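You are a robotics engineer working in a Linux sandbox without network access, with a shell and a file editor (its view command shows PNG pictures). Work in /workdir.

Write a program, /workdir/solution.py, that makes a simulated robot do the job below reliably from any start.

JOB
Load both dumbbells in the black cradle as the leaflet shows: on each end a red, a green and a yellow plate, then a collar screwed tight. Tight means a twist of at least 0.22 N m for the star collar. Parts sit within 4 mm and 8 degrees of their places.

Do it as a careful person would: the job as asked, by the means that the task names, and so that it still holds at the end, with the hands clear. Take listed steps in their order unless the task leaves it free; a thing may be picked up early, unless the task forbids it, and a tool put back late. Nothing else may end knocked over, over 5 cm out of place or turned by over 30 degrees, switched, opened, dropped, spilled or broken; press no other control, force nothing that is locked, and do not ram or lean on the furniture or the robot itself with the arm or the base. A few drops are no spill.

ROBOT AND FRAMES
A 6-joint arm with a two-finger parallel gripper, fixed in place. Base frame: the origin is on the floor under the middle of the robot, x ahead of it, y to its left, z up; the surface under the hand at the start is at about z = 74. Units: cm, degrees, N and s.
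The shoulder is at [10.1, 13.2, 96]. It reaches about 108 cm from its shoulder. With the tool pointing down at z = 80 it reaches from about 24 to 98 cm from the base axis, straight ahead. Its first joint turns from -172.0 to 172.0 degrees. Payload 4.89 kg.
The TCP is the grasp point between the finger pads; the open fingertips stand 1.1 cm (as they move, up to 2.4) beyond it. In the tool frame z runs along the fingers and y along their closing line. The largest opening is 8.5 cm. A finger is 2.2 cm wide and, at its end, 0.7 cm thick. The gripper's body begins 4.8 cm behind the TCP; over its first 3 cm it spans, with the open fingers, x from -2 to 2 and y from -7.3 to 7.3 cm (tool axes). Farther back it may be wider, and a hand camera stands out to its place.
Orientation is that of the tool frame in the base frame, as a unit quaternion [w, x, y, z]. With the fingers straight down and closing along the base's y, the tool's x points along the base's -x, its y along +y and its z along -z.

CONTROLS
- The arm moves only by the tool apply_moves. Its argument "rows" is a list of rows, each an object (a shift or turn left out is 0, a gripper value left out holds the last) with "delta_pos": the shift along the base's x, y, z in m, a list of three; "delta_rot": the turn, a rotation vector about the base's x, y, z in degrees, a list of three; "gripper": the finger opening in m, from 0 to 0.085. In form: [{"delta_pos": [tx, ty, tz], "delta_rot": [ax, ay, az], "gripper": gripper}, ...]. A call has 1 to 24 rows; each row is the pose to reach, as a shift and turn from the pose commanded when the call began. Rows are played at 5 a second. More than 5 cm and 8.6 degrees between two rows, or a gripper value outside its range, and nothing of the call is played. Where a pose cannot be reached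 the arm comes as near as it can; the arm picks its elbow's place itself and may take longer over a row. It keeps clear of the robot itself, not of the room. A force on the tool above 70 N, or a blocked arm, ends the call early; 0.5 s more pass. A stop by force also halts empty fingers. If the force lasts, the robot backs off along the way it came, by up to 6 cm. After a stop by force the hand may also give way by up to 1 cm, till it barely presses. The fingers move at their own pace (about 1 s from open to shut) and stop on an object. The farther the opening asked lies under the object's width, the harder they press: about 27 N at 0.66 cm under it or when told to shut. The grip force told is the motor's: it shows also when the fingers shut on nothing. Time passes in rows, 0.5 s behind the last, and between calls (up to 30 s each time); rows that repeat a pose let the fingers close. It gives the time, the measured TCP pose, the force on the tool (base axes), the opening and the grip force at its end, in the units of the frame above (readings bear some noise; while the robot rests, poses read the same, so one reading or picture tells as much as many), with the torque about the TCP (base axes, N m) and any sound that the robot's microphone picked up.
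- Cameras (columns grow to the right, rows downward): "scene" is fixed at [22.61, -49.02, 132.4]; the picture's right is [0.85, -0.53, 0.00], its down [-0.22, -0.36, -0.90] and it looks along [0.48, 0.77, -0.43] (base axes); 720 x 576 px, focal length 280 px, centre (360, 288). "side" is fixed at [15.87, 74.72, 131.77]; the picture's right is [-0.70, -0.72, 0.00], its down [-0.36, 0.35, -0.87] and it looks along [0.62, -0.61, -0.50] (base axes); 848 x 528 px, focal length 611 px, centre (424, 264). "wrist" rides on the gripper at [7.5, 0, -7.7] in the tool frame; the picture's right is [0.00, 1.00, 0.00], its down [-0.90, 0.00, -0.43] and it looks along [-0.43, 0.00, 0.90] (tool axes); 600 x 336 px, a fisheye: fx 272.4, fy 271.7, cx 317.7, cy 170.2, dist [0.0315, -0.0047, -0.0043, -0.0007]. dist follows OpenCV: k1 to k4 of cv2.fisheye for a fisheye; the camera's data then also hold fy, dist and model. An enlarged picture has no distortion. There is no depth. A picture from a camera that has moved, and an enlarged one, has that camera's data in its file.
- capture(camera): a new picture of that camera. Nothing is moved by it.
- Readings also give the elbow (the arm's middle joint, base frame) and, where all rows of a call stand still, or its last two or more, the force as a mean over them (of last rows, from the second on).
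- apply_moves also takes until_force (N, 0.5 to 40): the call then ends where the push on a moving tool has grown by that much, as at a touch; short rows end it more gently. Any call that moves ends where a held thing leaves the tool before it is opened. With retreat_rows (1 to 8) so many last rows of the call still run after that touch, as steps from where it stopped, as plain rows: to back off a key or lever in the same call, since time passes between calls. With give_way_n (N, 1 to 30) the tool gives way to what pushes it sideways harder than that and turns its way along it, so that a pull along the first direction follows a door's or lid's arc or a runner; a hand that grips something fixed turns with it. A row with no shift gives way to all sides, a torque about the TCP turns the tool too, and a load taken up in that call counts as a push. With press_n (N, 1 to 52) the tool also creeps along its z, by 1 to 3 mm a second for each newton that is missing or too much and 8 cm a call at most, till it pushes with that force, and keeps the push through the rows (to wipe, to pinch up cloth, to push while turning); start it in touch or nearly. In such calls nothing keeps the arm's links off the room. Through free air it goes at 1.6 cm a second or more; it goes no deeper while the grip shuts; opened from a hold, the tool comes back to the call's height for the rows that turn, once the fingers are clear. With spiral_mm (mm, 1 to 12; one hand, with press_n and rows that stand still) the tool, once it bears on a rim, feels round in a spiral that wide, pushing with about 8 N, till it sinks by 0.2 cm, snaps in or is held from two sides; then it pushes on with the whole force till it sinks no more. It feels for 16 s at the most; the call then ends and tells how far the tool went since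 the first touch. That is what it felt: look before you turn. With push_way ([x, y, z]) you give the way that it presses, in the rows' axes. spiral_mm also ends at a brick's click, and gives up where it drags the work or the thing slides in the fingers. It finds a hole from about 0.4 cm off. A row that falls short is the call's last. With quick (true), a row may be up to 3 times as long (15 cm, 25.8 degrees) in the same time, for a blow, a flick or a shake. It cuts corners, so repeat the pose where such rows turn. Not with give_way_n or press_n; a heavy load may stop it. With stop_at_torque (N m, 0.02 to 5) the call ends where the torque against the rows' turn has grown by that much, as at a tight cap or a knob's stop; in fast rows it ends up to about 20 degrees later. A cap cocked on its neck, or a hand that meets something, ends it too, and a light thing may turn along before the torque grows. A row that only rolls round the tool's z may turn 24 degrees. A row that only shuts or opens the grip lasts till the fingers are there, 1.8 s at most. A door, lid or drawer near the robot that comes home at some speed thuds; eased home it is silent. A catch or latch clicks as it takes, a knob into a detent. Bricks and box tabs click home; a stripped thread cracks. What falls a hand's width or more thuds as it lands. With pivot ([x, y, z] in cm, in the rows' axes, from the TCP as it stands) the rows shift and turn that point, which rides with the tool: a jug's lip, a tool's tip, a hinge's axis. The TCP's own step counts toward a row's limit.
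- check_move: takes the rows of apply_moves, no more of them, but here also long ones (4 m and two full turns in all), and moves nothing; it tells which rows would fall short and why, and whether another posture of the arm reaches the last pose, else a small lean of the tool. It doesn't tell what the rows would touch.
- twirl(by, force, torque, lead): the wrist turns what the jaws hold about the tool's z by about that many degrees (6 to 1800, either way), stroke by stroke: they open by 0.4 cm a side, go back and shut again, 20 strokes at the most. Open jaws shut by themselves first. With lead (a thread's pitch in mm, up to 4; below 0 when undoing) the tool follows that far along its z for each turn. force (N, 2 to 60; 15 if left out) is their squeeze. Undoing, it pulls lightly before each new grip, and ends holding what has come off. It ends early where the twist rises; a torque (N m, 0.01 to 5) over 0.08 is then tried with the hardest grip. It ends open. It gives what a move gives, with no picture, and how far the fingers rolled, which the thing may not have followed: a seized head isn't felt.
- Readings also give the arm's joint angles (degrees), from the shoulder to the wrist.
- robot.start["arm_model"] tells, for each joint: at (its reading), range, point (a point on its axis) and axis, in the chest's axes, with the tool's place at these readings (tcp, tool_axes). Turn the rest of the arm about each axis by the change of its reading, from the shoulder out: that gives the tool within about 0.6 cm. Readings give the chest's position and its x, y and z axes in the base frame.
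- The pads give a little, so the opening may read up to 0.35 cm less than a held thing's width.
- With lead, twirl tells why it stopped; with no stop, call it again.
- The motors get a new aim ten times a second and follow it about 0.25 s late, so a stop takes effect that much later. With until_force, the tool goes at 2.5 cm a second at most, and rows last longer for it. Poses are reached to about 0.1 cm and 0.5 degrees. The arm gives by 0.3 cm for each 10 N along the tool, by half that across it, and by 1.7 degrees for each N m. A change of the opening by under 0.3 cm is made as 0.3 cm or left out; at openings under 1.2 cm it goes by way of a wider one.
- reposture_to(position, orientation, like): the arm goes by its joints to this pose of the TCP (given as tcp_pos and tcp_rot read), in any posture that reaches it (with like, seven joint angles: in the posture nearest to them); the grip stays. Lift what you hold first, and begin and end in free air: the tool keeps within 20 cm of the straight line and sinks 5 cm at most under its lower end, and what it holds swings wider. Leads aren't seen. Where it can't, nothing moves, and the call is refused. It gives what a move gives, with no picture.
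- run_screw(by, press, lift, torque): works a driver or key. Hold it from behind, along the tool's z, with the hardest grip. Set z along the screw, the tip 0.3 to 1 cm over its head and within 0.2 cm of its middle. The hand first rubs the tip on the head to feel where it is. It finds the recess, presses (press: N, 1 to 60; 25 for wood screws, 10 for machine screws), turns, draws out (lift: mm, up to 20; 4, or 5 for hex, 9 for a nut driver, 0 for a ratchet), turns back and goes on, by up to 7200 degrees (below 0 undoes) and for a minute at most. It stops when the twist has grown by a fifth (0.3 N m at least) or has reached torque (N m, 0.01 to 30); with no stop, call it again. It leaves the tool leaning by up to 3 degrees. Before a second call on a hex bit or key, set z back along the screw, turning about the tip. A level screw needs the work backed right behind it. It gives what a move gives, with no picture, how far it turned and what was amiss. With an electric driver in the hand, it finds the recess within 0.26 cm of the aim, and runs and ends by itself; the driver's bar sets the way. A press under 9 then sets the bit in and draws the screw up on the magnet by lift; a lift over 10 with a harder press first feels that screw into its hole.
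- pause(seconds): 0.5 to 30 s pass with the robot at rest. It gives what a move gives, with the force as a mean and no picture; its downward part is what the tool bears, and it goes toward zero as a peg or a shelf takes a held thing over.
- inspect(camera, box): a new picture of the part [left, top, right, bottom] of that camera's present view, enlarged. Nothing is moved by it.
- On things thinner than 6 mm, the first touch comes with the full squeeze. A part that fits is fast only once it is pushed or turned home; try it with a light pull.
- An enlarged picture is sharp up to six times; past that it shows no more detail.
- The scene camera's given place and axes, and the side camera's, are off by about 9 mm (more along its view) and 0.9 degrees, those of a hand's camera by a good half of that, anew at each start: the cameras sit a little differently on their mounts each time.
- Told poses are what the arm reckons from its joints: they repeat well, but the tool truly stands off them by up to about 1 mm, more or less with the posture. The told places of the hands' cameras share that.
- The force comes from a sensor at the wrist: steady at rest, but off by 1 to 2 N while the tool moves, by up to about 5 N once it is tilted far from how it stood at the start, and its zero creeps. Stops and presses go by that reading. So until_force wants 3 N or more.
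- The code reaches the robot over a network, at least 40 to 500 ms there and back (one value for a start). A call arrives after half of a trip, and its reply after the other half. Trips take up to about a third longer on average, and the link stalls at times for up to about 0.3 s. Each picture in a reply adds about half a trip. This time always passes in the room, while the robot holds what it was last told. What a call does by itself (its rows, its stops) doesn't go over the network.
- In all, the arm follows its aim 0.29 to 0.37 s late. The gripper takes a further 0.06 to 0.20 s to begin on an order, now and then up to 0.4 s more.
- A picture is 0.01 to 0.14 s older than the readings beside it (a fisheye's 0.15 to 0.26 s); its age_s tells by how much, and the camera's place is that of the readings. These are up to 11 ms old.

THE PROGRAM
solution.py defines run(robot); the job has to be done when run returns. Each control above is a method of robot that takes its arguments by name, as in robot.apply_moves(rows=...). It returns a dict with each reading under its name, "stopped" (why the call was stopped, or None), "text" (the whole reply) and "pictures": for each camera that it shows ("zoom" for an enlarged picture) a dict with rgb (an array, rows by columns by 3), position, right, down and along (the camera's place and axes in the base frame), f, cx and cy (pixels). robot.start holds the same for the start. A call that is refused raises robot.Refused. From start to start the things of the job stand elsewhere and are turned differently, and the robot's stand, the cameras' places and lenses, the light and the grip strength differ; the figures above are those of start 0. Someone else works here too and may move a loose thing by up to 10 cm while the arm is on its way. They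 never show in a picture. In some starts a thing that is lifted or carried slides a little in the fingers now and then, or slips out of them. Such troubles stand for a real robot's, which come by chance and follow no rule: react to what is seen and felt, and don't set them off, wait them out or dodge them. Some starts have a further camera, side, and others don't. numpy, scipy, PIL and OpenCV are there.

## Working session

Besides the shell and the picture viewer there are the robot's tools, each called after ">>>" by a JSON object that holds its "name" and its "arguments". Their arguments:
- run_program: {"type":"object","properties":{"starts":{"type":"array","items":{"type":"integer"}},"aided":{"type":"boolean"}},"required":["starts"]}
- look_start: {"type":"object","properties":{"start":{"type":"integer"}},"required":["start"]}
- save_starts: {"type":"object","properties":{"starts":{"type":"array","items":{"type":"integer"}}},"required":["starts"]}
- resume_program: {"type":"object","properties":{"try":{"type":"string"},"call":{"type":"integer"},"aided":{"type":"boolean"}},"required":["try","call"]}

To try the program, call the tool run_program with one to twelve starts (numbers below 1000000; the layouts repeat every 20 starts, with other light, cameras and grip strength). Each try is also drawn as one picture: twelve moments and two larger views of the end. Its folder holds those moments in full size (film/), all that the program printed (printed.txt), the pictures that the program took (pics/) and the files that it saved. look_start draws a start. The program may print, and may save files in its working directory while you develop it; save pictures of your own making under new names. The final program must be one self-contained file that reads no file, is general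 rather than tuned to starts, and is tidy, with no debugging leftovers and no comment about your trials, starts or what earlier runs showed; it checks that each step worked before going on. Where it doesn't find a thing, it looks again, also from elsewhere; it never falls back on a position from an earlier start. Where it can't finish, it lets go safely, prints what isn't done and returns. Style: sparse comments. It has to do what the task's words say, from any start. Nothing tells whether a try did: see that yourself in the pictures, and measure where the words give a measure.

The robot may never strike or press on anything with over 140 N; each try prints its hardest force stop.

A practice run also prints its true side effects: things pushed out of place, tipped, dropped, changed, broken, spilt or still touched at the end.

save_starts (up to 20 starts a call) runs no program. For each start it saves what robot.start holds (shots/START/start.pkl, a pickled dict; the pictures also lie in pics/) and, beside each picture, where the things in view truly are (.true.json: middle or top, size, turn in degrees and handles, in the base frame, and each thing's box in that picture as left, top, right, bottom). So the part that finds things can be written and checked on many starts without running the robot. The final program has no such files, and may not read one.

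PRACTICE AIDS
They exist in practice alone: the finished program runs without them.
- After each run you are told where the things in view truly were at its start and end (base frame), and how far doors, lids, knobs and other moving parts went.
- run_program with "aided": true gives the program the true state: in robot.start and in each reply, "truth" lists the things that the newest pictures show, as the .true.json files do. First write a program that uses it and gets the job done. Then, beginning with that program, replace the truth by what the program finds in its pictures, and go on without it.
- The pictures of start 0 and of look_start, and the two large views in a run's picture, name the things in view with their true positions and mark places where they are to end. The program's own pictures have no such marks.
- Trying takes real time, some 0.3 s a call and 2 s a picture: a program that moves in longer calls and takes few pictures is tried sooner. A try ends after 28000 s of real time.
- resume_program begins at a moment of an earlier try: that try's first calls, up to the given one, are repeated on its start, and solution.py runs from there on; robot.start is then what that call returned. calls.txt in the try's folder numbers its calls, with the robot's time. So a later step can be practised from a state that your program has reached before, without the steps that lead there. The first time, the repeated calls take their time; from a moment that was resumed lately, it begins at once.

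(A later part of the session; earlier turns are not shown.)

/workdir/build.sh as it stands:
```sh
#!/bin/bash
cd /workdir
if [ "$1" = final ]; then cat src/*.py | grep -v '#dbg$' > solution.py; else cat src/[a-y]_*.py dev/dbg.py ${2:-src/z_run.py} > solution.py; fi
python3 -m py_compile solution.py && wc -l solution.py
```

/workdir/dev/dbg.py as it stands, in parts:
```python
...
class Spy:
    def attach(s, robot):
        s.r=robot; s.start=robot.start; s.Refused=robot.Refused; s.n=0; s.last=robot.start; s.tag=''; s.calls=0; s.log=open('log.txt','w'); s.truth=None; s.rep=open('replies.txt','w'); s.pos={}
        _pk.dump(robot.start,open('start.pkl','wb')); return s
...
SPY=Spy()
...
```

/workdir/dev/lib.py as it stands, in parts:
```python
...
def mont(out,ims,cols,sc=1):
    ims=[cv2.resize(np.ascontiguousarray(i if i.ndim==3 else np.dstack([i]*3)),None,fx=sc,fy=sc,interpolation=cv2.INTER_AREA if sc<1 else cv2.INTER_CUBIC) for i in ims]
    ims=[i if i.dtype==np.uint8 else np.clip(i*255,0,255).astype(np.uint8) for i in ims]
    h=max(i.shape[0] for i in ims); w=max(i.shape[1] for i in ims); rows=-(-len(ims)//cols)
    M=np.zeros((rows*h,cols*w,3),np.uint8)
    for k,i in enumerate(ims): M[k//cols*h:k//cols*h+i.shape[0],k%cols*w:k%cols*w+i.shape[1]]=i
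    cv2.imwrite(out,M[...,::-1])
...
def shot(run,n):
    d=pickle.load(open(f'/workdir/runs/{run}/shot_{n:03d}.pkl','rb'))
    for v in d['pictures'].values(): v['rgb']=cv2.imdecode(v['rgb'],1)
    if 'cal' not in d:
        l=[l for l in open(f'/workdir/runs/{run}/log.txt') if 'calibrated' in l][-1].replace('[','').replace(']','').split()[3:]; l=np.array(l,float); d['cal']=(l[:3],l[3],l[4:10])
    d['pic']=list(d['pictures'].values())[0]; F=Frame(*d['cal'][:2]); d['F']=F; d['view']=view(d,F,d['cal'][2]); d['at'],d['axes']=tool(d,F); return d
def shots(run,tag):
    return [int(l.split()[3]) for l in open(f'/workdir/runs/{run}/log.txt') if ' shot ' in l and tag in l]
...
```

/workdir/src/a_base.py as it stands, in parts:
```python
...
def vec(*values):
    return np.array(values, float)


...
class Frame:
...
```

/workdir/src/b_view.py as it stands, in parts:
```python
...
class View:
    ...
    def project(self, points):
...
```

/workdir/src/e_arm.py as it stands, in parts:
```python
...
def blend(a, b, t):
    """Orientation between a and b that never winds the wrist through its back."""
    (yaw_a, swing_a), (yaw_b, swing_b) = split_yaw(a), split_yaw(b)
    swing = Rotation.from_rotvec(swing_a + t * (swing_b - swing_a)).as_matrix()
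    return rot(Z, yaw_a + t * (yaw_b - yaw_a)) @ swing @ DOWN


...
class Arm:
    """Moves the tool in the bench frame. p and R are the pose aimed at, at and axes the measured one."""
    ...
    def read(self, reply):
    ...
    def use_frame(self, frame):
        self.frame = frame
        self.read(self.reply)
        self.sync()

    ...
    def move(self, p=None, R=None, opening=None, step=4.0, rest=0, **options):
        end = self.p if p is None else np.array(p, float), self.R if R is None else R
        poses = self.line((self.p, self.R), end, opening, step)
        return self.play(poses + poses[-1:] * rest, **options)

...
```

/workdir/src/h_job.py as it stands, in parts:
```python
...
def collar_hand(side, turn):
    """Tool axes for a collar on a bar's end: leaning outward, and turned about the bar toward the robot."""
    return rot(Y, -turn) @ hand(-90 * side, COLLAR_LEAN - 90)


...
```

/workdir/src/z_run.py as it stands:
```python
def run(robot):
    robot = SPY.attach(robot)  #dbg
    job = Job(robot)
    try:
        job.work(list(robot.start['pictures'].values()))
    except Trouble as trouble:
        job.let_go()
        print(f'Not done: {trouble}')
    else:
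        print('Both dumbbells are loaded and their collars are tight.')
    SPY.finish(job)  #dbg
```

```bash
cd /workdir && awk '/STEP collar \(\(7.00 1/{f=1} f' runs/015_start0/log.txt | grep -v "shot\|cradled\|stack" | cut -c1-190 | head -75
```

```text
 426  922.1 STEP collar ((7.00 1))
 430  928.9 collar [-7.89 31.95 0.90] 10.86 1.00 0.28
 430  928.9 grasp [-8.43 31.48 2.31] (-139.14 [0.00 0.96 -0.00]) [0.00 0.00 9.00] 1.45
 434  939.0 collar again [-8.00 31.94 0.90] 10.91 0.82 0.27
 437  946.0 take -0.08 5.75 [-1.28 0.39 1.10]
 443  958.9 collar in hand [-0.84 -0.03 1.61 2.10 -5.09] [-0.75 0.00 1.39] 0.28
 447  967.2 slide_on [0.00 0.00 0.00] 3.38 1.06 0.95 [-1.13 2.49 -0.03]
 447  967.2 screw 12.95 11.09 [6.98 0.00 10.57] -7.50 40.00
 448  969.9 started [-2.77 5.20 0.65] 5.71
 449  971.4 pulled [-6.23 -6.81 0.87] [-0.05 -0.31 -0.04]
 453  982.1 stroke 0 12.92 0.08 5.17 [0.55 3.09 0.22]
 455  990.7 stroke 1 12.84 0.02 5.35 [1.64 4.65 0.23]
 457  998.7 stroke 2 12.76 0.06 5.12 [0.40 4.22 0.25]
 459 1007.1 stroke 3 12.68 0.01 5.17 [1.00 4.47 0.23]
 461 1015.8 stroke 4 12.60 0.03 5.21 [2.28 4.05 0.16]
 463 1024.0 stroke 5 12.52 0.07 5.12 [-2.38 5.42 0.58]
 465 1032.1 stroke 6 12.44 0.06 5.17 [-2.04 4.67 0.40]
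 467 1040.3 stroke 7 12.36 0.06 5.35 [1.25 4.28 0.12]
 469 1048.6 stroke 8 12.28 0.07 5.12 [1.60 4.31 0.18]
 471 1056.6 stroke 9 12.20 0.06 5.08 [-0.35 6.05 0.07]
 473 1065.2 stroke 10 12.13 -0.03 5.12 [1.06 4.31 0.32]
 475 1073.4 stroke 11 12.05 0.01 5.12 [-4.25 2.13 0.55]
 477 1081.7 stroke 12 11.97 0.02 5.12 [-2.21 3.79 0.40]
 479 1089.2 stroke 13 11.89 0.14 5.35 [0.92 3.47 0.86]
 481 1097.1 stroke 14 11.81 0.06 5.12 [0.25 2.70 1.01]
 483 1105.8 stroke 15 11.73 0.12 4.83 [-0.65 6.93 0.47]
 485 1114.1 stroke 16 11.65 0.03 5.12 [3.68 3.30 -1.02]
 487 1122.7 stroke 17 11.57 0.42 5.12 [0.22 4.64 3.38]
 489 1130.9 stroke 18 11.49 0.20 5.71 [0.41 3.31 0.45]
 491 1139.7 stroke 19 11.41 0.28 5.08 [2.12 4.32 0.25]
 493 1148.3 stroke 20 11.33 0.40 5.56 [1.34 4.75 0.34]
 495 1156.0 stroke 21 11.25 0.35 5.17 [-1.38 1.64 0.64]
 497 1164.4 stroke 22 11.18 0.36 5.48 [-4.62 5.11 3.26]
 499 1172.1 stroke 23 11.10 0.15 5.67 [-2.40 0.95 0.76]
 501 1181.0 stroke 24 11.02 0.27 5.17 [-2.40 4.60 0.43]
 510 1195.8     -0.71 0.43 5.56 [-2.39 3.57 4.20]
 511 1197.4     6.07 0.26 5.56 [-4.31 1.81 2.97]
 512 1198.9     12.86 0.34 5.56 [-3.94 1.64 2.44]
 513 1200.4     19.64 0.31 5.56 [-2.95 2.54 2.16]
 514 1201.9     26.43 0.35 5.56 [-2.04 3.05 3.21]
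 520 1213.7 STEP collar ((-7.00 1))
 524 1219.5 collar [-15.94 -12.00 0.90] -31.23 1.00 0.14
 524 1219.5 grasp [-16.31 -12.60 2.31] (-121.23 [0.00 0.96 -0.00]) [0.00 0.00 9.00] 0.81
 528 1229.0 collar again [-15.99 -12.01 0.90] 29.01 0.95 0.27 T bench [-16.02 -12.07 0.87] tool [-3.72 -0.05 3.39] yaw 89.0 tilt 0
 531 1236.1 take -0.05 5.75 [-2.72 0.65 1.23]
 537 1249.0 collar in hand [-0.57 -0.04 1.14 4.58 0.65] [-0.75 0.00 1.39] 0.30 T bench [-7.04 14.63 10.57] tool [-0.79 -0.05 1.33] yaw -180.0 tilt 90
 541 1257.4 slide_on [0.00 0.00 0.00] 3.90 1.16 0.95 [-2.37 3.49 -2.31]
 541 1257.4 screw 13.36 11.54 [-7.01 0.00 10.49] -10 65
 542 1260.7 started [-3.23 3.88 -1.23] 5.71 T bench [-7.04 13.33 10.47] tool [-0.79 -0.01 1.42] yaw 0.0 tilt 90
 543 1262.2 pulled [-4.26 -6.95 -3.47] [-0.02 -0.29 -0.03] T bench [-7.04 13.33 10.47] tool [-0.79 -0.00 1.42] yaw 0.0 tilt 90
 547 1272.9 stroke 0 13.28 0.02 5.12 [-1.08 2.37 0.88] T bench [-7.04 13.33 10.47] tool [-0.62 -0.05 1.27] yaw 0.0 tilt 90
 549 1281.7 stroke 1 13.18 0.05 5.17 [-2.49 3.69 0.84] T bench [-7.04 13.23 10.47] tool [-0.71 -0.01 1.47] yaw 0.0 tilt 90
 551 1290.3 stroke 2 13.08 0.03 5.17 [-2.68 3.26 0.38] T bench [-7.04 13.13 10.47] tool [-0.70 0.02 1.43] yaw 180.0 tilt 90
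 553 1298.2 stroke 3 12.98 0.10 5.12 [-1.46 1.11 0.79] T bench [-7.04 13.03 10.47] tool [-0.65 -0.07 1.29] yaw 180.0 tilt 90
 555 1306.6 stroke 4 12.88 0.12 5.17 [-2.56 1.49 1.11] T bench [-7.04 12.93 10.47] tool [-0.62 -0.08 1.28] yaw -180.0 tilt 90
 557 1314.9 stroke 5 12.78 0.06 5.17 [-2.35 4.11 0.52] T bench [-7.04 12.83 10.47] tool [-0.69 0.02 1.42] yaw 0.0 tilt 90
 559 1324.0 stroke 6 12.68 -0.06 5.12 [-1.47 4.88 0.40] T bench [-7.04 12.73 10.47] tool [-0.66 0.01 1.39] yaw 0.0 tilt 90
 561 1332.5 stroke 7 12.58 -0.01 5.17 [-1.99 4.92 0.24] T bench [-7.04 12.63 10.47] tool [-0.71 0.02 1.46] yaw 0.0 tilt 90
 563 1341.1 stroke 8 12.48 0.03 5.17 [-2.14 4.56 0.63] T bench [-7.04 12.53 10.47] tool [-0.71 0.01 1.45] yaw 180.0 tilt 90
 565 1349.8 stroke 9 12.38 0.01 5.12 [-2.32 4.89 1.05] T bench [-7.04 12.43 10.47] tool [-0.65 -0.00 1.45] yaw 180.0 tilt 90
 567 1358.8 stroke 10 12.28 0.02 5.17 [-1.86 4.79 0.36] T bench [-7.04 12.33 10.47] tool [-0.68 0.01 1.42] yaw -180.0 tilt 90
 569 1367.9 stroke 11 12.18 0.05 5.17 [-2.00 5.04 0.86] T bench [-7.04 12.23 10.47] tool [-0.67 0.01 1.43] yaw 0.0 tilt 90
 571 1376.3 stroke 12 12.08 0.11 5.12 [-2.13 4.70 0.26] T bench [-7.04 12.13 10.47] tool [-0.67 0.02 1.41] yaw 0.0 tilt 90
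 573 1384.9 stroke 13 11.98 0.02 5.17 [-2.03 4.97 0.67] T bench [-7.04 12.03 10.47] tool [-0.67 0.02 1.42] yaw 0.0 tilt 90
 575 1393.3 stroke 14 11.88 0.10 5.17 [-2.01 4.09 0.35] T bench [-7.04 11.93 10.47] tool [-0.70 0.02 1.39] yaw 180.0 tilt 90
 577 1402.0 stroke 15 11.78 0.01 5.12 [-2.85 2.47 0.86] T bench [-7.04 11.83 10.47] tool [-0.64 0.03 1.40] yaw 180.0 tilt 90
 579 1410.6 stroke 16 11.68 0.08 5.17 [-5.60 0.81 1.29] T bench [-7.04 11.73 10.47] tool [-0.60 0.03 1.46] yaw -180.0 tilt 90
 581 1419.6 stroke 17 11.58 0.38 5.17 [-1.60 5.73 1.33] T bench [-7.04 11.63 10.47] tool [-0.69 0.01 1.48] yaw 0.0 tilt 90
 583 1428.2 stroke 18 11.48 0.33 5.17 [-1.01 4.50 0.44] T bench [-7.04 11.63 10.47] tool [-0.66 0.03 1.37] yaw 0.0 tilt 90
 593 1444.5     12.50 0.23 5.17 [-3.95 -0.08 6.83] T bench [-7.04 11.63 10.47] tool [-0.59 -0.03 1.40] yaw 0.0 tilt 90
 594 1446.0     20.00 0.42 5.17 [-3.52 -0.36 6.89] T bench [-7.04 11.63 10.47] tool [-0.59 0.00 1.37] yaw 0.0 tilt 90
 595 1447.5     27.50 0.32 5.17 [-3.21 0.85 7.16] T bench [-7.04 11.63 10.47] tool [-0.63 0.01 1.41] yaw 0.0 tilt 90
 596 1449.0     35.00 0.41 5.17 [-1.54 1.36 7.13] T bench [-7.04 11.63 10.47] tool [-0.64 -0.02 1.41] yaw 0.0 tilt 90
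 602 1460.8 STEP collar ((7.00 -1))
 606 1468.0 collar [-18.55 -33.04 0.90] 24.04 1.00 0.23
```

```bash
cd /workdir && awk '/STEP collar \(\(7.00 1/{f=1} f' runs/015_start4/log.txt | grep -v "shot\|cradled\|stack\|stroke\|^ *[0-9]* *[0-9.]*     " | cut -c1-190 | head -85
```

```text
 406  775.6 STEP collar ((7.00 1))
 410  781.7 collar [-4.16 35.78 0.90] 20.09 1.00 0.30
 410  781.7 grasp [-4.62 35.24 2.31] (-129.91 [0.00 0.96 -0.00]) [0.00 0.00 9.00] 1.46
 414  790.6 collar again [-4.22 35.82 0.90] 19.72 0.75 0.28
 417  796.8 take -0.09 5.80 [2.21 -1.04 -1.67]
 423  808.6 collar in hand [-1.15 0.01 1.67 2.09 -1.86] [-0.75 0.00 1.39] 0.32
 427  815.6 slide_on [0.00 0.00 0.00] 3.58 0.91 0.95 [-1.33 3.82 -1.22]
 431  821.8 slide_on [0.00 0.00 0.20] 3.92 0.59 0.95 [-1.19 3.96 -3.81]
 435  827.8 slide_on [0.17 0.00 0.10] 3.23 0.57 0.95 [-2.33 3.50 -2.87]
 457  859.8 slide_on [0.17 0.00 -0.10] 2.23 0.94 0.95 [-3.52 2.03 -0.04]
 467  874.7 slide_on [0.00 0.00 -0.20] 3.71 0.93 0.95 [-1.34 3.79 -0.28]
 485  899.6 slide_on [-0.17 0.00 -0.10] 3.12 0.94 0.95 [1.69 2.87 -0.33]
 489  905.6 slide_on [-0.17 0.00 0.10] 3.93 0.56 0.95 [-0.93 2.82 -2.96]
 495  914.8 slide_on [0.10 0.00 0.39] 4.08 0.63 0.95 [-5.50 3.86 -4.91]
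 499  920.7 slide_on [0.28 0.00 0.28] 3.10 0.44 0.95 [-2.42 3.16 -2.44]
 503  926.5 slide_on [0.39 0.00 0.10] 3.94 0.38 0.95 [-4.40 3.93 -0.44]
 509  935.1 slide_on [0.39 0.00 -0.10] 4.92 0.32 0.95 [-3.35 4.96 2.02]
 513  940.4 slide_on [0.28 0.00 -0.28] 3.48 0.12 0.95 [-1.39 3.59 -2.05]
 519  949.0 slide_on [0.10 0.00 -0.39] 3.94 0.61 0.95 [-3.67 4.90 1.61]
 541  980.6 slide_on [-0.10 0.00 -0.39] 2.10 0.76 0.95 [1.11 2.40 -0.74]
 563 1011.6 slide_on [-0.28 0.00 -0.28] 2.20 0.77 0.95 [0.87 2.46 -0.37]
 569 1020.8 slide_on [-0.39 0.00 -0.10] 4.66 0.64 0.95 [0.73 4.89 -1.91]
 581 1038.1 slide_on [-0.39 0.00 0.10] 4.83 0.60 0.95 [2.43 5.07 -2.19]
 589 1050.0 slide_on [-0.28 0.00 0.28] 3.13 0.76 0.95 [0.90 3.19 -3.38]
 593 1056.4 slide_on [-0.10 0.00 0.39] 3.23 0.73 0.95 [-1.25 3.35 -1.94]
 594 1057.5 TROUBLE collar the bore did not find the bar
 597 1061.8 STEP collar ((7.00 1))
 602 1070.0 collar [-4.53 17.80 0.90] -3.78 0.92 0.27
 602 1070.0 grasp [-5.12 18.19 2.31] (146.22 [-0.00 0.96 0.00]) [-6.13 4.10 5.16] 1.14
 606 1079.9 collar again [-4.59 17.95 0.90] -4.86 0.65 0.19 T bench [-4.61 17.96 0.82] tool [-0.85 -0.09 4.83] yaw 175.0 tilt 0
 609 1086.3 take -0.33 5.77 [2.31 -1.35 -1.09]
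 616 1103.6 collar in hand [-0.75 -0.02 1.38 0.35 -0.93] [-0.75 0.00 1.39] 0.33 T bench [6.99 14.27 10.32] tool [-0.69 -0.01 1.51] yaw 0.0 tilt 90
 624 1116.3 slide_on [0.00 0.00 0.00] 3.43 0.99 0.95 [-1.38 3.51 -3.21]
 624 1116.3 screw 13.19 11.20 [7.01 0.00 10.51] -7.50 40.00
 625 1118.8 started [5.53 5.74 -4.11] 5.77 T bench [6.99 13.17 10.42] tool [-0.75 -0.03 1.46] yaw -180.0 tilt 90
 626 1120.1 pulled [3.00 -5.63 -3.72] [-0.02 -0.33 -0.05] T bench [6.99 13.17 10.42] tool [-0.77 -0.03 1.46] yaw -180.0 tilt 90
 748 1435.3 STEP collar ((-7.00 1))
 752 1439.8 collar [-17.84 3.80 0.90] 29.82 1.00 0.26
 752 1439.8 grasp [-18.19 4.41 2.31] (119.82 [-0.00 0.96 0.00]) [-3.67 6.40 5.16] 1.17
 756 1449.0 collar again [-17.90 3.87 0.90] 29.83 0.66 0.23
 759 1455.4 take -0.22 5.77 [0.71 0.21 0.21]
 766 1472.3 collar in hand [-1.10 -0.03 1.63 2.85 0.12] [-0.75 0.00 1.39] 0.34
 770 1479.3 slide_on [0.00 0.00 0.00] 4.13 0.91 0.95 [-1.75 5.13 0.76]
 774 1485.7 slide_on [0.00 0.00 0.20] 4.97 0.90 0.95 [-1.86 5.77 -3.04]
 790 1508.7 slide_on [0.17 0.00 0.10] 3.38 0.90 0.95 [-2.33 4.50 0.75]
 796 1517.7 slide_on [0.17 0.00 -0.10] 3.30 0.53 0.95 [-4.65 3.65 1.22]
 800 1523.6 slide_on [0.00 0.00 -0.20] 3.26 0.49 0.95 [-1.86 3.97 2.75]
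 810 1538.3 slide_on [-0.17 0.00 -0.10] 4.03 0.94 0.95 [4.26 4.57 -0.11]
 816 1547.2 slide_on [-0.17 0.00 0.10] 3.26 0.59 0.95 [1.34 3.97 -2.68]
 820 1553.0 slide_on [0.10 0.00 0.39] 4.23 0.45 0.95 [-1.42 4.79 -2.31]
 824 1558.8 slide_on [0.28 0.00 0.28] 3.11 0.43 0.95 [-5.54 4.17 -2.37]
 828 1564.3 slide_on [0.39 0.00 0.10] 4.53 0.29 0.95 [-1.45 4.73 0.48]
 832 1570.0 slide_on [0.39 0.00 -0.10] 3.52 0.37 0.95 [-5.29 4.07 -0.40]
 836 1575.5 slide_on [0.28 0.00 -0.28] 3.43 0.35 0.95 [-2.07 4.06 1.16]
 842 1583.9 slide_on [0.10 0.00 -0.39] 3.81 0.38 0.95 [-2.19 4.39 3.18]
 850 1595.6 slide_on [-0.10 0.00 -0.39] 3.82 0.73 0.95 [-1.32 4.54 1.41]
 856 1604.6 slide_on [-0.28 0.00 -0.28] 3.41 0.70 0.95 [1.85 3.56 -1.24]
 860 1610.4 slide_on [-0.39 0.00 -0.10] 3.28 0.53 0.95 [1.83 3.96 -2.85]
 864 1616.0 slide_on [-0.39 0.00 0.10] 3.08 0.34 0.95 [0.54 4.13 -2.90]
 868 1621.2 slide_on [-0.28 0.00 0.28] 3.37 0.18 0.95 [-1.56 3.71 0.02]
 872 1626.4 slide_on [-0.10 0.00 0.39] 3.48 0.17 0.95 [-1.19 4.18 0.13]
 873 1627.5 TROUBLE collar the bore did not find the bar
 876 1632.7 STEP collar ((-7.00 1))
 880 1639.9 collar [-16.83 -5.87 0.90] -1.87 1.00 0.22
 880 1639.9 grasp [-17.46 -6.21 2.31] (-151.87 [0.00 0.96 -0.00]) [0.00 0.00 9.00] 1.33
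 884 1649.4 collar again [-16.92 -5.82 0.90] -2.56 0.90 0.26 T bench [-16.90 -5.74 0.82] tool [-3.74 -0.06 3.48] yaw 178.0 tilt 0
 887 1655.7 take 0.32 5.77 [3.19 -0.79 -0.56]
 893 1667.9 collar in hand [-1.09 -0.02 1.55 1.69 -0.49] [-0.75 0.00 1.39] 0.34 T bench [-7.11 14.26 10.42] tool [-0.67 -0.03 1.42] yaw 180.0 tilt 90
 899 1677.4 slide_on [0.00 0.00 0.00] 3.92 0.98 0.95 [-1.89 4.67 1.24]
 899 1677.4 screw 13.15 11.14 [-7.00 0.00 10.49] -10 65
 900 1680.5 started [0.97 4.05 -2.29] 5.77 T bench [-7.01 13.06 10.42] tool [-0.80 -0.03 1.45] yaw 180.0 tilt 90
 901 1681.9 pulled [-0.98 -7.96 -3.72] [-0.01 -0.33 -0.04] T bench [-7.01 13.06 10.42] tool [-0.80 -0.03 1.45] yaw 180.0 tilt 90
1022 1969.0 STEP collar ((7.00 -1))
1032 1984.4 stock () ((0.95 [-6.25 18.00 0.90]) (0.69 [10.00 -50.25 0.90])) ([20.50 2.25 0.00] -8.00)
1034 1990.4 collar [9.29 -48.71 0.90] -7.96 0.37 0.01
1043 2004.2 stock () ((0.95 [-6.25 17.75 0.90]) (0.69 [10.00 -50.25 0.90])) ([20.50 2.25 0.00] -8.00)
1043 2004.2 TROUBLE collar the collar is not where it was
1045 2007.5 STEP collar ((7.00 -1))
1049 2015.2 collar [9.31 -48.64 0.90] -6.20 0.35 0.01
1058 2029.0 stock () ((0.95 [-6.25 18.00 0.90]) (0.68 [10.00 -50.25 0.90])) ([20.50 2.25 0.00] -8.00)
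1058 2029.0 TROUBLE collar the collar is not where it was
1060 2032.4 STEP collar ((7.00 -1))
1064 2040.1 collar [9.32 -48.59 0.90] -3.68 0.30 0.00
1073 2053.8 stock () ((0.96 [-6.25 18.00 0.90]) (0.69 [10.00 -50.25 0.90])) ([20.50 2.25 0.00] -8.00)
1073 2053.8 TROUBLE collar the collar is not where it was
```

```bash
cd /workdir && for s in 7 17; do echo == $s; grep -v "cradled\|stack" runs/015_start$s/log.txt | tail -n +13 | cut -c1-260 | head -14; done; echo; grep -h "collar in hand" runs/015_start{0,6,16}/log.txt | cut -c1-200; tail -5 runs/015_start6/log.txt | cut -c1-200
```

```text
== 7
  22   34.5    shot 11 locate/work
  22   34.5 calibrated [78.98 -7.92 74.07] 0.05 [-0.20 -0.54 -0.91 0.03 -0.16 0.52] 0.98
  22   34.5 racks ((r -28.25) (r -32.75) (g -23.75) (g -37.25) (y -19.50) (y -41.75) (r 19.50) (r 37.25) (g 28.25) (g 41.50) (y 23.75) (y 32.75))
  22   34.5 stock ((0.95 [-13.75 -27.75 2.10] -2.00) (0.94 [-13.50 22.00 2.10] -22.00)) ((0.99 [-19.75 -4.25 0.90]) (0.99 [-5.50 -23.25 0.90]) (0.98 [14.75 14.25 0.90]) (0.98 [5.25 13.00 0.90])) ([23.00 -9.75 0.00] 4.00)
  22   34.5 STEP collar ([14.75 14.25 0.90])
  24   45.5    shot 12 fetch_collar/bring_out_collar
  24   45.5 collar [14.69 14.11 0.90] -3.91 0.78 0.22
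  24   45.5 grasp [14.76 13.95 2.45] (116.09 [0.00 -0.26 0.00]) [0.00 0.00 9.00] 1.32
  28   54.6    shot 13 fetch_collar/bring_out_collar/attempt
  28   54.6 collar again [14.71 13.74 0.90] 2.40 0.24 0.17 T bench [5.33 12.82 0.83] tool [-1.67 8.95 5.74] yaw 163.0 tilt 0
  28   54.6 TROUBLE collar the collar has been moved
  31   59.5 STEP collar ([14.75 14.25 0.90])
  34   67.4    shot 14 fetch_collar/bring_out_collar
  34   67.4 collar [14.62 14.12 0.90] -4.63 0.81 0.23
== 17
  22   34.1    shot 11 locate/work
  22   34.1 calibrated [69.05 2.09 73.95] 0.12 [-0.10 -0.23 -0.11 -0.16 0.54 -0.45] 0.99
  22   34.1 racks ((r -28.25) (r -33.00) (g -23.75) (g -37.50) (y -19.50) (y -41.50) (r 19.50) (r 37.25) (g 28.25) (g 41.75) (y 23.75) (y 33.00))
  22   34.1 stock ((0.96 [-19.00 -20.25 2.10] -2.00) (0.88 [-13.25 25.75 2.10] -10.00)) ((1.00 [-17.25 3.25 0.90]) (0.99 [-1.75 25.75 0.90]) (0.98 [-5.50 -22.25 0.90]) (0.85 [8.25 -13.50 0.90])) ([23.75 7.00 0.00] 2.00)
  22   34.1 STEP collar ([8.25 -13.50 0.90])
  24   48.0    shot 12 fetch_collar/bring_out_collar
  24   48.0 collar [7.97 -13.11 0.90] -12.38 0.76 0.17
  24   48.0 TROUBLE collar no room to take the collar
  26   52.6 STEP collar ([8.25 -13.50 0.90])
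  28   57.3    shot 13 fetch_collar/bring_out_collar
  28   57.3 collar [7.99 -13.13 0.90] -12.54 0.67 0.05
  30   60.3    shot 14 take_stock/fetch_collar
  32   64.8    shot 15 take_stock/fetch_collar
  34   68.6    shot 16 take_stock/fetch_collar

 443  958.9 collar in hand [-0.84 -0.03 1.61 2.10 -5.09] [-0.75 0.00 1.39] 0.28
 537 1249.0 collar in hand [-0.57 -0.04 1.14 4.58 0.65] [-0.75 0.00 1.39] 0.30 T bench [-7.04 14.63 10.57] tool [-0.79 -0.05 1.33] yaw -180.0 tilt 90
 619 1497.2 collar in hand [-0.88 -0.08 1.48 2.04 -1.06] [-0.75 0.00 1.39] 0.36
 710 1755.7 collar in hand [-0.91 -0.09 1.57 2.15 0.05] [-0.75 0.00 1.39] 0.33 T bench [-6.92 -14.17 10.47] tool [-0.76 -0.03 1.49] yaw -180.0 tilt 90
 539 1065.0 collar in hand [-0.78 -0.12 1.43 -1.22 0.22] [-0.75 0.00 1.39] 0.58
 437  862.2 collar in hand [-0.98 0.02 1.52 2.67 -0.34] [-0.75 0.00 1.39] 0.35
 527 1115.3 collar in hand [-0.69 0.00 1.35 1.39 -0.85] [-0.75 0.00 1.39] 0.32
 631 1387.2 collar in hand [-0.84 -0.05 1.51 1.53 -1.14] [-0.75 0.00 1.39] 0.34 T bench [7.10 -14.67 10.46] tool [-0.79 -0.00 1.57] yaw 1.0 tilt 90
 725 1635.2 collar in hand [-0.96 -0.06 1.45 3.19 0.47] [-0.75 0.00 1.39] 0.37 T bench [-7.00 -14.76 10.46] tool [-0.77 0.02 1.45] yaw 0.0 tilt 90
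 530 1053.3 take -0.27 5.79 [0.76 -1.62 0.11]
 539 1065.0    shot 59 collar_in_hand/mount_collar/attempt
 539 1065.0 collar in hand [-0.78 -0.12 1.43 -1.22 0.22] [-0.75 0.00 1.39] 0.58
 542 1072.7 slide_on [0.00 0.00 0.00] 0.19 1.95 0.95 [1.42 -1.04 -1.80]
 542 1072.7 screw 18.58 11.10 [-4.86 0.00 20.24] 0.00 42.50
```

```bash
cd /workdir && sed -n '/^530 /,/^543 /p' runs/015_start6/replies.txt | grep -v near | cut -c1-200; cat > dev/t17.py <<'E'
exec(open('/workdir/dev/lib.py').read())
ims=[]
def crop(run,n,p,half=70):
    s=shot(run,n); v=s['view']; u=v.project(p).astype(int)
    im=cv2.copyMakeBorder(v.rgb,200,200,200,200,cv2.BORDER_CONSTANT)
    ims.append(cv2.resize(im[u[1]+200-half:u[1]+200+half,u[0]+200-half:u[0]+200+half],(300,300),interpolation=cv2.INTER_CUBIC))
crop('015_start7',12,vec(14.7,14.1,.9),45); crop('015_start7',13,vec(14.7,14.1,.9),90)
crop('015_start17',12,vec(8,-13.1,.9),45); crop('015_start17',13,vec(8,-13.1,.9),45)
for run in('015_start0','015_start4'):
    for n in shots(run,'collar_in_hand')[:4]: ims.append(cv2.resize(shot(run,n)['view'].rgb,(300,300),interpolation=cv2.INTER_AREA))
mont('/workdir/pics/m.png',ims,4)
E
python3 dev/t17.py
```

```text
530 apply_moves {'rows': 4} t 1053.3 p [78.25, 24.67, 76.33] F [1.2, -1.7, 0.2] [0.76, -1.62, 0.11] T [0.11, 0.06, -0.1] w 5.79 | None | None
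531 apply_moves {'rows': 8} t 1055.8 p [78.22, 24.58, 85.29] F [1.0, -1.3, -1.5] None T [0.04, 0.05, -0.1] w 5.79 | None | None
532 apply_moves {'rows': 5} t 1057.6 p [78.26, 24.59, 96.98] F [1.3, -1.9, -1.9] None T [0.04, 0.07, -0.15] w 5.79 | None | None
533 apply_moves {'rows': 24} t 1059.3 p [79.0, 24.13, 97.05] F [1.4, -0.7, -1.5] None T [0.01, 0.11, -0.11] w 5.79 | None | None
534 apply_moves {'rows': 7} t 1060.4 p [78.89, 24.06, 96.94] F [1.4, -1.5, -1.4] None T [0.09, 0.11, -0.15] w 5.79 | None | None
535 apply_moves {'rows': 24} t 1061.6 p [78.88, 23.85, 96.76] F [1.5, -1.1, -1.8] None T [0.03, 0.12, -0.12] w 5.79 | None | None
536 apply_moves {'rows': 6} t 1062.7 p [78.8, 23.79, 96.74] F [1.5, -1.5, -1.9] None T [0.06, 0.12, -0.14] w 5.79 | None | None
537 apply_moves {'rows': 24} t 1063.9 p [78.74, 23.6, 96.48] F [1.5, -1.0, -1.2] None T [0.08, 0.11, -0.12] w 5.79 | None | None
538 apply_moves {'rows': 5} t 1065.0 p [78.66, 23.54, 96.46] F [1.5, -1.7, -1.7] None T [0.1, 0.14, -0.13] w 5.79 | None | None
539 inspect {'camera': 'wrist', 'box': [208, 116, 428, 336]} t None p None F None None T None w None | None | None
540 apply_moves {'rows': 7} t 1066.4 p [79.3, 23.04, 95.81] F [1.1, -1.0, -1.5] None T [0.02, 0.07, -0.09] w 5.79 | None | None
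541 apply_moves {'rows': 2} t 1067.6 p [79.3, 23.06, 95.81] F [0.9, -1.0, -1.4] [0.98, -1.23, -1.41] T [0.04, 0.06, -0.06] w 5.79 | None | None
542 apply_moves {'rows': 21, 'until_force': 5.5} t 1072.7 p [79.31, 21.09, 95.84] F [1.0, -0.9, -1.5] [1.42, -1.04, -1.8] T [0.04, 0.09, -0.08] w 5.79 | None | None
```

View /workdir/pics/m.png

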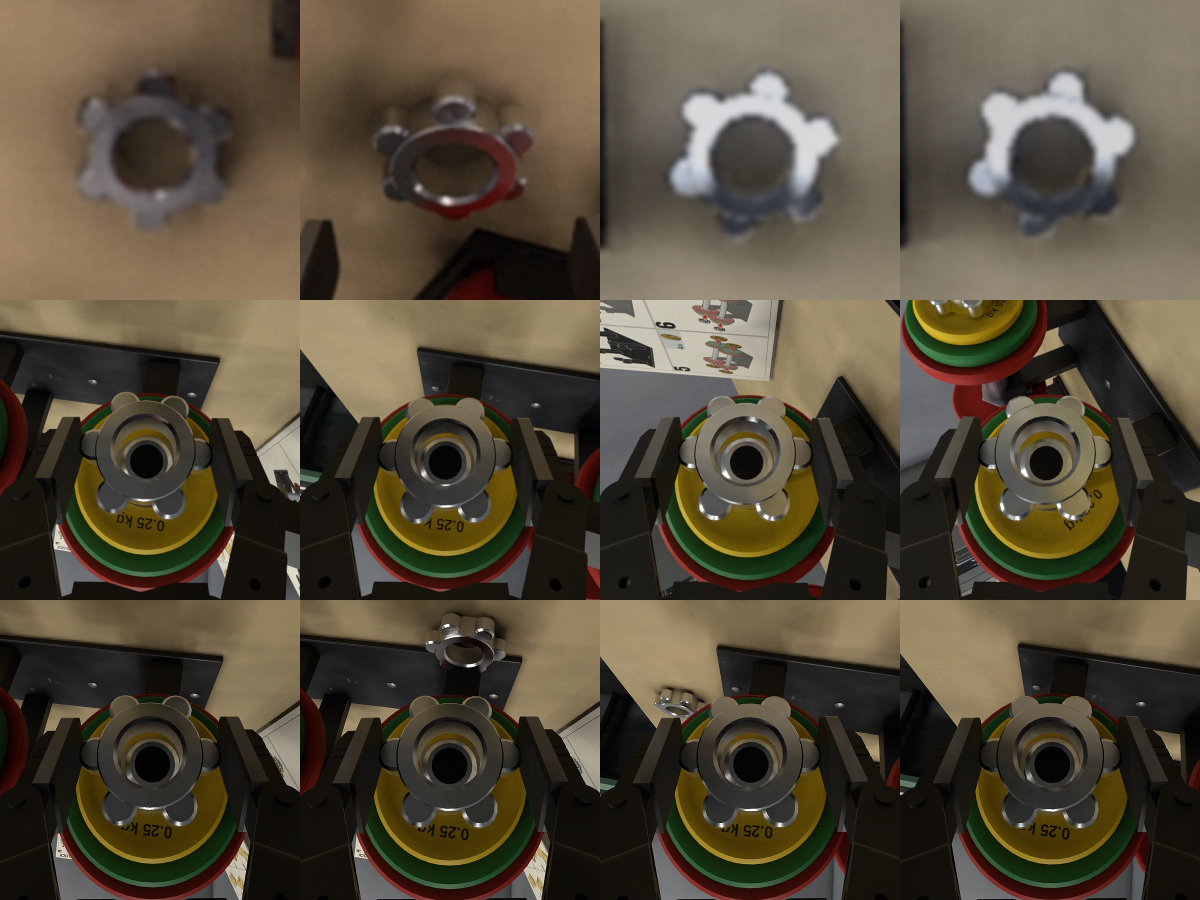

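```bash
cd /workdir && tail -12 runs/015_start6/log.txt | cut -c1-200; ls runs/015_start6; sed -n 531,540p runs/015_start6/calls.txt
```

```text
 521 1035.5 stack -7.00 1 green [-7.04 8.82 10.39] 0.89
 521 1035.5 stack -7.00 1 yellow [-7.03 9.97 10.40] 1.00
 523 1038.5    shot 57 fetch_collar/mount_collar
 523 1038.5 collar [-5.84 21.88 0.90] 0.25 0.91 0.24
 523 1038.5 grasp [-5.84 22.59 2.31] (90.25 [-0.00 0.96 0.00]) [0.00 0.00 9.00] 1.30
 527 1046.5    shot 58 fetch_collar/mount_collar/attempt
 527 1046.5 collar again [-5.84 21.94 0.90] -0.09 0.75 0.26
 530 1053.3 take -0.27 5.79 [0.76 -1.62 0.11]
 539 1065.0    shot 59 collar_in_hand/mount_collar/attempt
 539 1065.0 collar in hand [-0.78 -0.12 1.43 -1.22 0.22] [-0.75 0.00 1.39] 0.58
 542 1072.7 slide_on [0.00 0.00 0.00] 0.19 1.95 0.95 [1.42 -1.04 -1.80]
 542 1072.7 screw 18.58 11.10 [-4.86 0.00 20.24] 0.00 42.50
calls.txt
film
film.png
log.txt
pics
printed.txt
replies.txt
shot_000.pkl
shot_001.pkl
shot_002.pkl
shot_003.pkl
shot_004.pkl
shot_005.pkl
shot_006.pkl
shot_007.pkl
shot_008.pkl
shot_009.pkl
shot_010.pkl
shot_011.pkl
shot_012.pkl
shot_013.pkl
shot_014.pkl
shot_015.pkl
shot_016.pkl
shot_017.pkl
shot_018.pkl
shot_019.pkl
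shot_020.pkl
shot_021.pkl
shot_022.pkl
shot_023.pkl
shot_024.pkl
shot_025.pkl
shot_026.pkl
shot_027.pkl
shot_028.pkl
shot_029.pkl
shot_030.pkl
shot_031.pkl
shot_032.pkl
shot_033.pkl
shot_034.pkl
shot_035.pkl
shot_036.pkl
shot_037.pkl
shot_038.pkl
shot_039.pkl
shot_040.pkl
shot_041.pkl
shot_042.pkl
shot_043.pkl
shot_044.pkl
shot_045.pkl
shot_046.pkl
shot_047.pkl
shot_048.pkl
shot_049.pkl
shot_050.pkl
shot_051.pkl
shot_052.pkl
shot_053.pkl
shot_054.pkl
shot_055.pkl
shot_056.pkl
shot_057.pkl
shot_058.pkl
shot_059.pkl
solution.py
start.pkl
531 1055.8 s apply_moves
532 1057.6 s apply_moves
533 1059.3 s apply_moves
534 1060.4 s apply_moves
535 1061.6 s apply_moves
536 1062.7 s apply_moves
537 1063.9 s apply_moves
538 1065.0 s apply_moves
539 1065.2 s inspect
540 1066.4 s apply_moves
```

```bash
cd /workdir && for s in 0 5 13; do echo == $s; grep "in hand" runs/015_start$s/log.txt | grep plate | sed 's/T bench.*tool/T/' | cut -c1-150; done; for s in 0 5 13; do echo == $s; grep -B3 -A6 "left the tool" runs/015_start$s/replies.txt | cut -c1-130; done
cat > dev/ex9.py <<'E'
def run(robot):
    robot=SPY.attach(robot)
    print(robot.start['text'][:700])
    arm=Arm(robot); arm.use_frame(Frame([84.0,2.0,74.01],0.0))
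    arm.move(arm.p+(3,-1,0),blend(arm.R,collar_hand(1,25),0.2))
    print(arm.reply['text'][:1200]); print(arm.reply.keys())
E
./build.sh dbg dev/ex9.py
```

```text
== 0
 108  245.2 plate in hand [0.88 0.07 4.96] [0.89 0.00 5.11] [-0.28 0.00 -0.04] 0.90 [-0.12 0.57 -7.74] T [0.91 0.07 5.13] yaw 173.0 tilt 90
 128  288.8 plate in hand [0.83 0.08 5.08] [0.89 0.00 5.11] [-0.36 -0.00 -0.09] 0.90 [-0.03 0.85 -7.64] T [0.96 0.05 5.14] yaw -98.0 tilt 90
 148  331.3 plate in hand [0.91 0.07 5.03] [0.89 0.00 5.11] [-0.36 -0.00 -0.21] 0.93 [-0.30 1.02 -7.83] T [0.95 0.02 5.11] yaw -154.0 tilt 90
 166  371.4 plate in hand [0.77 0.07 5.09] [0.89 0.00 5.11] [0.07 -0.00 -0.09] 0.90 [-0.42 0.55 -7.57] T [0.97 0.00 5.16] yaw -107.0 tilt 90
 190  420.1 plate in hand [0.53 0.06 4.76] [0.81 0.00 4.71] [-0.43 -0.00 0.05] 0.88 [-0.45 0.54 -5.03] T [0.80 -0.05 4.78] yaw -98.0 tilt 89
 220  481.7 plate in hand [0.61 0.10 4.77] [0.81 0.00 4.71] [-0.48 -0.00 -0.04] 0.88 [-0.29 0.95 -4.84] T [0.77 0.02 4.69] yaw -96.0 tilt 90
 275  602.0 plate in hand [0.67 0.07 4.68] [0.81 0.00 4.71] [-0.47 -0.00 -0.03] 0.88 [-0.90 0.86 -4.90] T [0.85 0.03 4.70] yaw -99.0 tilt 89
 292  641.5 plate in hand [0.77 0.08 4.73] [1.14 0.00 4.63] [-0.09 0.00 -0.05] 0.90 [-0.59 1.28 -4.92] T [1.06 0.05 4.71] yaw 118.0 tilt 90
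 332  725.4 plate in hand [0.67 0.09 3.95] [0.69 0.00 4.13] [-0.31 -0.00 -0.08] 1.00 [-0.72 1.11 -2.38] T [0.69 -0.03 4.14] yaw -111.0 tilt 90
 352  763.6 plate in hand [0.68 0.09 3.99] [0.69 0.00 4.13] [-0.41 -0.00 -0.09] 1.00 [-1.00 0.94 -2.24] T [0.74 0.04 4.21] yaw -95.0 tilt 90
 386  834.1 plate in hand [0.60 0.08 4.01] [0.69 0.00 4.13] [-0.04 -0.00 -0.09] 1.00 [-1.20 1.13 -2.10] T [0.64 0.07 4.12] yaw -108.0 tilt 90
 403  870.6 plate in hand [0.66 0.06 4.08] [0.69 0.00 4.13] [-0.10 0.00 -0.05] 1.00 [-0.54 0.60 -2.29] T [0.71 -0.03 4.20] yaw -162.0 tilt 90
== 5
  72  162.0 plate in hand [0.95 0.00 5.08] [0.89 0.00 5.11] [0.04 0.00 -0.14] 1.00 [0.41 0.44 -6.87] T [0.90 0.05 5.06] yaw 127.0 tilt 90
  89  203.6 plate in hand [0.85 -0.01 5.01] [0.89 0.00 5.11] [-0.31 -0.00 -0.05] 0.99 [0.23 0.71 -6.74] T [0.81 -0.06 4.95] yaw -103.0 tilt 90
 109  248.6 plate in hand [0.89 -0.01 5.06] [0.89 0.00 5.11] [-0.35 0.00 0.07] 0.99 [0.35 0.87 -6.88] T [0.91 -0.00 5.02] yaw -140.0 tilt 90
 128  292.9 plate in hand [0.90 0.01 5.02] [0.89 0.00 5.11] [-0.16 0.00 0.05] 0.96 [0.27 0.39 -6.91] T [0.87 0.02 4.96] yaw -62.0 tilt 90
 149  338.8 plate in hand [0.77 0.03 4.62] [0.81 0.00 4.71] [-0.06 -0.00 -0.02] 1.00 [0.22 0.06 -4.32] T [0.74 0.06 4.66] yaw -105.0 tilt 90
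 169  383.6 plate in hand [0.83 0.02 4.63] [0.81 0.00 4.71] [0.06 0.00 -0.09] 1.00 [0.28 0.10 -4.53] T [0.82 0.05 4.65] yaw -140.0 tilt 90
== 13
  72  170.3 plate in hand [0.92 0.08 5.01] [0.89 0.00 5.11] [-0.46 -0.00 -0.08] 1.00 [0.32 -0.08 -7.13] T [0.98 0.01 5.06] yaw -95.0 tilt 90
  93  220.3 plate in hand [0.83 0.04 5.03] [0.89 0.00 5.11] [-0.11 0.00 0.01] 1.00 [0.37 -0.08 -7.00] T [0.97 -0.05 5.03] yaw -97.0 tilt 90
 113  267.2 plate in hand [0.86 0.07 5.14] [0.89 0.00 5.11] [-0.37 -0.00 -0.02] 0.96 [0.45 -0.01 -7.04] T [0.95 0.02 5.19] yaw -94.0 tilt 90
 147  347.6 plate in hand [0.87 0.04 5.06] [0.89 0.00 5.11] [-0.43 0.00 -0.05] 1.00 [0.18 0.21 -7.15] T [1.01 -0.06 5.06] yaw -158.0 tilt 90
 168  395.3 plate in hand [0.72 0.07 4.65] [0.81 0.00 4.71] [0.12 -0.00 -0.04] 0.90 [0.43 0.23 -4.69] T [0.90 0.04 4.69] yaw -128.0 tilt 90
 184  433.8 plate in hand [0.71 0.06 4.76] [0.81 0.00 4.71] [-0.15 -0.00 -0.04] 0.89 [0.48 0.32 -4.71] T [0.84 -0.09 4.70] yaw -91.0 tilt 90
 214  509.8 plate in hand [0.82 0.05 4.94] [0.81 0.00 4.71] [-0.43 0.00 0.10] 0.91 [0.49 0.10 -4.59] T [0.88 -0.01 4.68] yaw -95.0 tilt 90
 246  581.8 plate in hand [0.66 0.06 4.66] [0.81 0.00 4.71] [-0.20 -0.00 -0.06] 0.88 [0.47 0.12 -4.37] T [0.86 0.00 4.67] yaw -95.0 tilt 90
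 279  661.4 plate in hand [0.66 0.06 3.97] [0.69 0.00 4.13] [0.14 -0.00 0.05] 1.00 [0.29 -0.04 -2.25] T [0.68 -0.03 4.14] yaw 94.0 tilt 90
 296  698.5 plate in hand [0.75 0.05 3.97] [0.69 0.00 4.13] [-0.52 0.00 0.05] 1.00 [0.38 0.04 -2.10] T [0.80 -0.03 4.08] yaw -111.0 tilt 89
 329  774.4 plate in hand [0.60 0.07 4.06] [0.69 0.00 4.13] [-0.45 -0.00 -0.02] 1.00 [0.12 -0.18 -2.18] T [0.64 -0.04 4.17] yaw -145.0 tilt 90
== 0
      near medium green plate [86.5, -30.1, 79.6] 0.0 90
258 apply_moves {'rows': 4} t 566.5 p [86.25, -30.13, 84.32] F [-0.9, 0.7, 0.4] [-0.8, 0.83, 0.07] T [-0.13, -0.1, -0.02] w 1.28 |
      near medium green plate [86.5, -30.1, 79.6] -93.0 90
259 apply_moves {'rows': 7} t 568.4 p [86.27, -30.11, 94.06] F [-0.8, 1.3, -1.0] None T [-0.19, -0.12, -0.03] w 0.0 | stopped in r
      near medium green plate [86.3, -30.1, 79.7] -1.0 90
260 apply_moves {'rows': 4} t 570.5 p [86.27, -30.11, 94.07] F [-1.0, 1.2, -0.9] [-0.95, 1.06, -0.71] T [-0.19, -0.14, -0.03] w 1.
      near medium green plate [86.3, -30.1, 79.7] -1.0 90
261 apply_moves {'rows': 4} t 572.1 p [85.47, -30.11, 98.02] F [-1.2, 1.1, -0.6] None T [-0.17, -0.17, -0.04] w 1.01 | None | None
      near medium green plate [86.3, -30.1, 79.7] -1.0 90
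262 apply_moves {'rows': 9} t 574.9 p [68.43, -21.95, 103.99] F [-0.9, 0.3, -0.2] [-1.02, 0.52, -0.18] T [-0.05, -0.13, -0.01] w 8
== 5
      near medium green plate [81.5, -21.9, 91.9] -99.0 90
199 apply_moves {'rows': 5} t 456.7 p [80.82, -13.19, 96.56] F [0.1, -0.1, -4.1] None T [0.04, 0.06, 0.02] w 1.29 | None | None
      near medium green plate [81.0, -13.2, 91.9] -101.0 90
200 apply_moves {'rows': 6} t 458.4 p [80.78, -13.06, 89.25] F [0.5, 0.1, 1.0] None T [-0.01, 0.12, 0.03] w 0.0 | stopped in row 5
      near large red plate [81.0, -5.3, 84.4] -1.0 90
201 apply_moves {'rows': 4} t 460.7 p [80.77, -13.06, 89.23] F [0.1, 0.4, 1.0] [0.33, 0.29, 0.91] T [-0.05, 0.07, 0.01] w 1.01 | N
      near large red plate [81.0, -5.3, 84.4] -1.0 90
202 apply_moves {'rows': 4} t 462.5 p [79.96, -13.04, 93.23] F [-0.1, 0.1, 0.8] None T [-0.03, 0.04, 0.01] w 1.01 | None | None
      near large red plate [81.0, -5.3, 84.4] -1.0 90
203 apply_moves {'rows': 2} t 463.9 p [79.96, -13.07, 96.91] F [0.0, 0.4, 0.1] None T [-0.06, 0.03, 0.0] w 1.01 | None | None
== 13
      near large red plate [81.5, -40.7, 80.3] 0.0 90
130 apply_moves {'rows': 4} t 308.5 p [81.42, -40.6, 85.56] F [0.4, -0.5, 1.1] [0.39, -0.27, 0.99] T [-0.03, 0.04, -0.03] w 1.4 | 
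      near large red plate [81.5, -40.6, 80.3] -90.0 89
131 apply_moves {'rows': 7} t 310.5 p [81.38, -40.6, 95.88] F [0.2, 0.0, -0.2] None T [0.02, 0.04, -0.03] w 0.0 | stopped in row 5
      near large red plate [81.4, -40.7, 80.5] 179.0 90
132 apply_moves {'rows': 4} t 313.0 p [81.39, -40.59, 95.92] F [0.4, 0.2, 0.1] [0.3, 0.16, -0.09] T [0.0, 0.06, -0.03] w 0.99 | No
      near large red plate [81.4, -40.7, 80.5] 179.0 90
133 apply_moves {'rows': 4} t 314.9 p [80.57, -40.58, 99.82] F [0.4, 0.1, -0.2] None T [0.01, 0.03, -0.04] w 0.99 | None | None
      near large red plate [81.4, -40.7, 80.5] 179.0 90
134 apply_moves {'rows': 8} t 317.7 p [63.49, -36.91, 104.0] F [0.5, 0.0, 0.3] [-0.13, 0.04, 0.14] T [0.0, 0.07, -0.02] w 8.48 | N
--
      near small yellow plate [81.5, -49.5, 78.6] 0.0 90
342 apply_moves {'rows': 4} t 804.6 p [81.25, -49.42, 82.72] F [0.0, -1.0, 0.2] [0.04, -0.56, 0.26] T [0.01, 0.0, -0.03] w 1.09 | 
      near small yellow plate [81.5, -49.4, 78.6] -91.0 90
343 apply_moves {'rows': 7} t 806.7 p [81.22, -49.33, 95.07] F [-0.2, -0.4, 0.0] None T [0.07, -0.04, -0.01] w 0.0 | stopped in ro
      near small yellow plate [81.0, -44.2, 77.5] -81.0 0
344 apply_moves {'rows': 4} t 808.8 p [81.23, -49.33, 95.07] F [0.2, -0.3, -0.2] [0.21, -0.4, -0.25] T [0.05, 0.0, -0.02] w 0.99 |
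      near small yellow plate [81.0, -44.2, 77.5] -81.0 0
345 apply_moves {'rows': 4} t 810.7 p [80.42, -49.33, 98.98] F [0.4, -0.7, 0.2] None T [0.1, 0.04, -0.01] w 0.99 | None | None
      near small yellow plate [81.0, -44.2, 77.5] -81.0 0
346 apply_moves {'rows': 9} t 813.6 p [63.52, -36.94, 104.03] F [0.2, -0.4, 0.1] [0.0, -0.28, 0.16] T [0.05, 0.0, 0.0] w 8.53 | No
1411 solution.py
```

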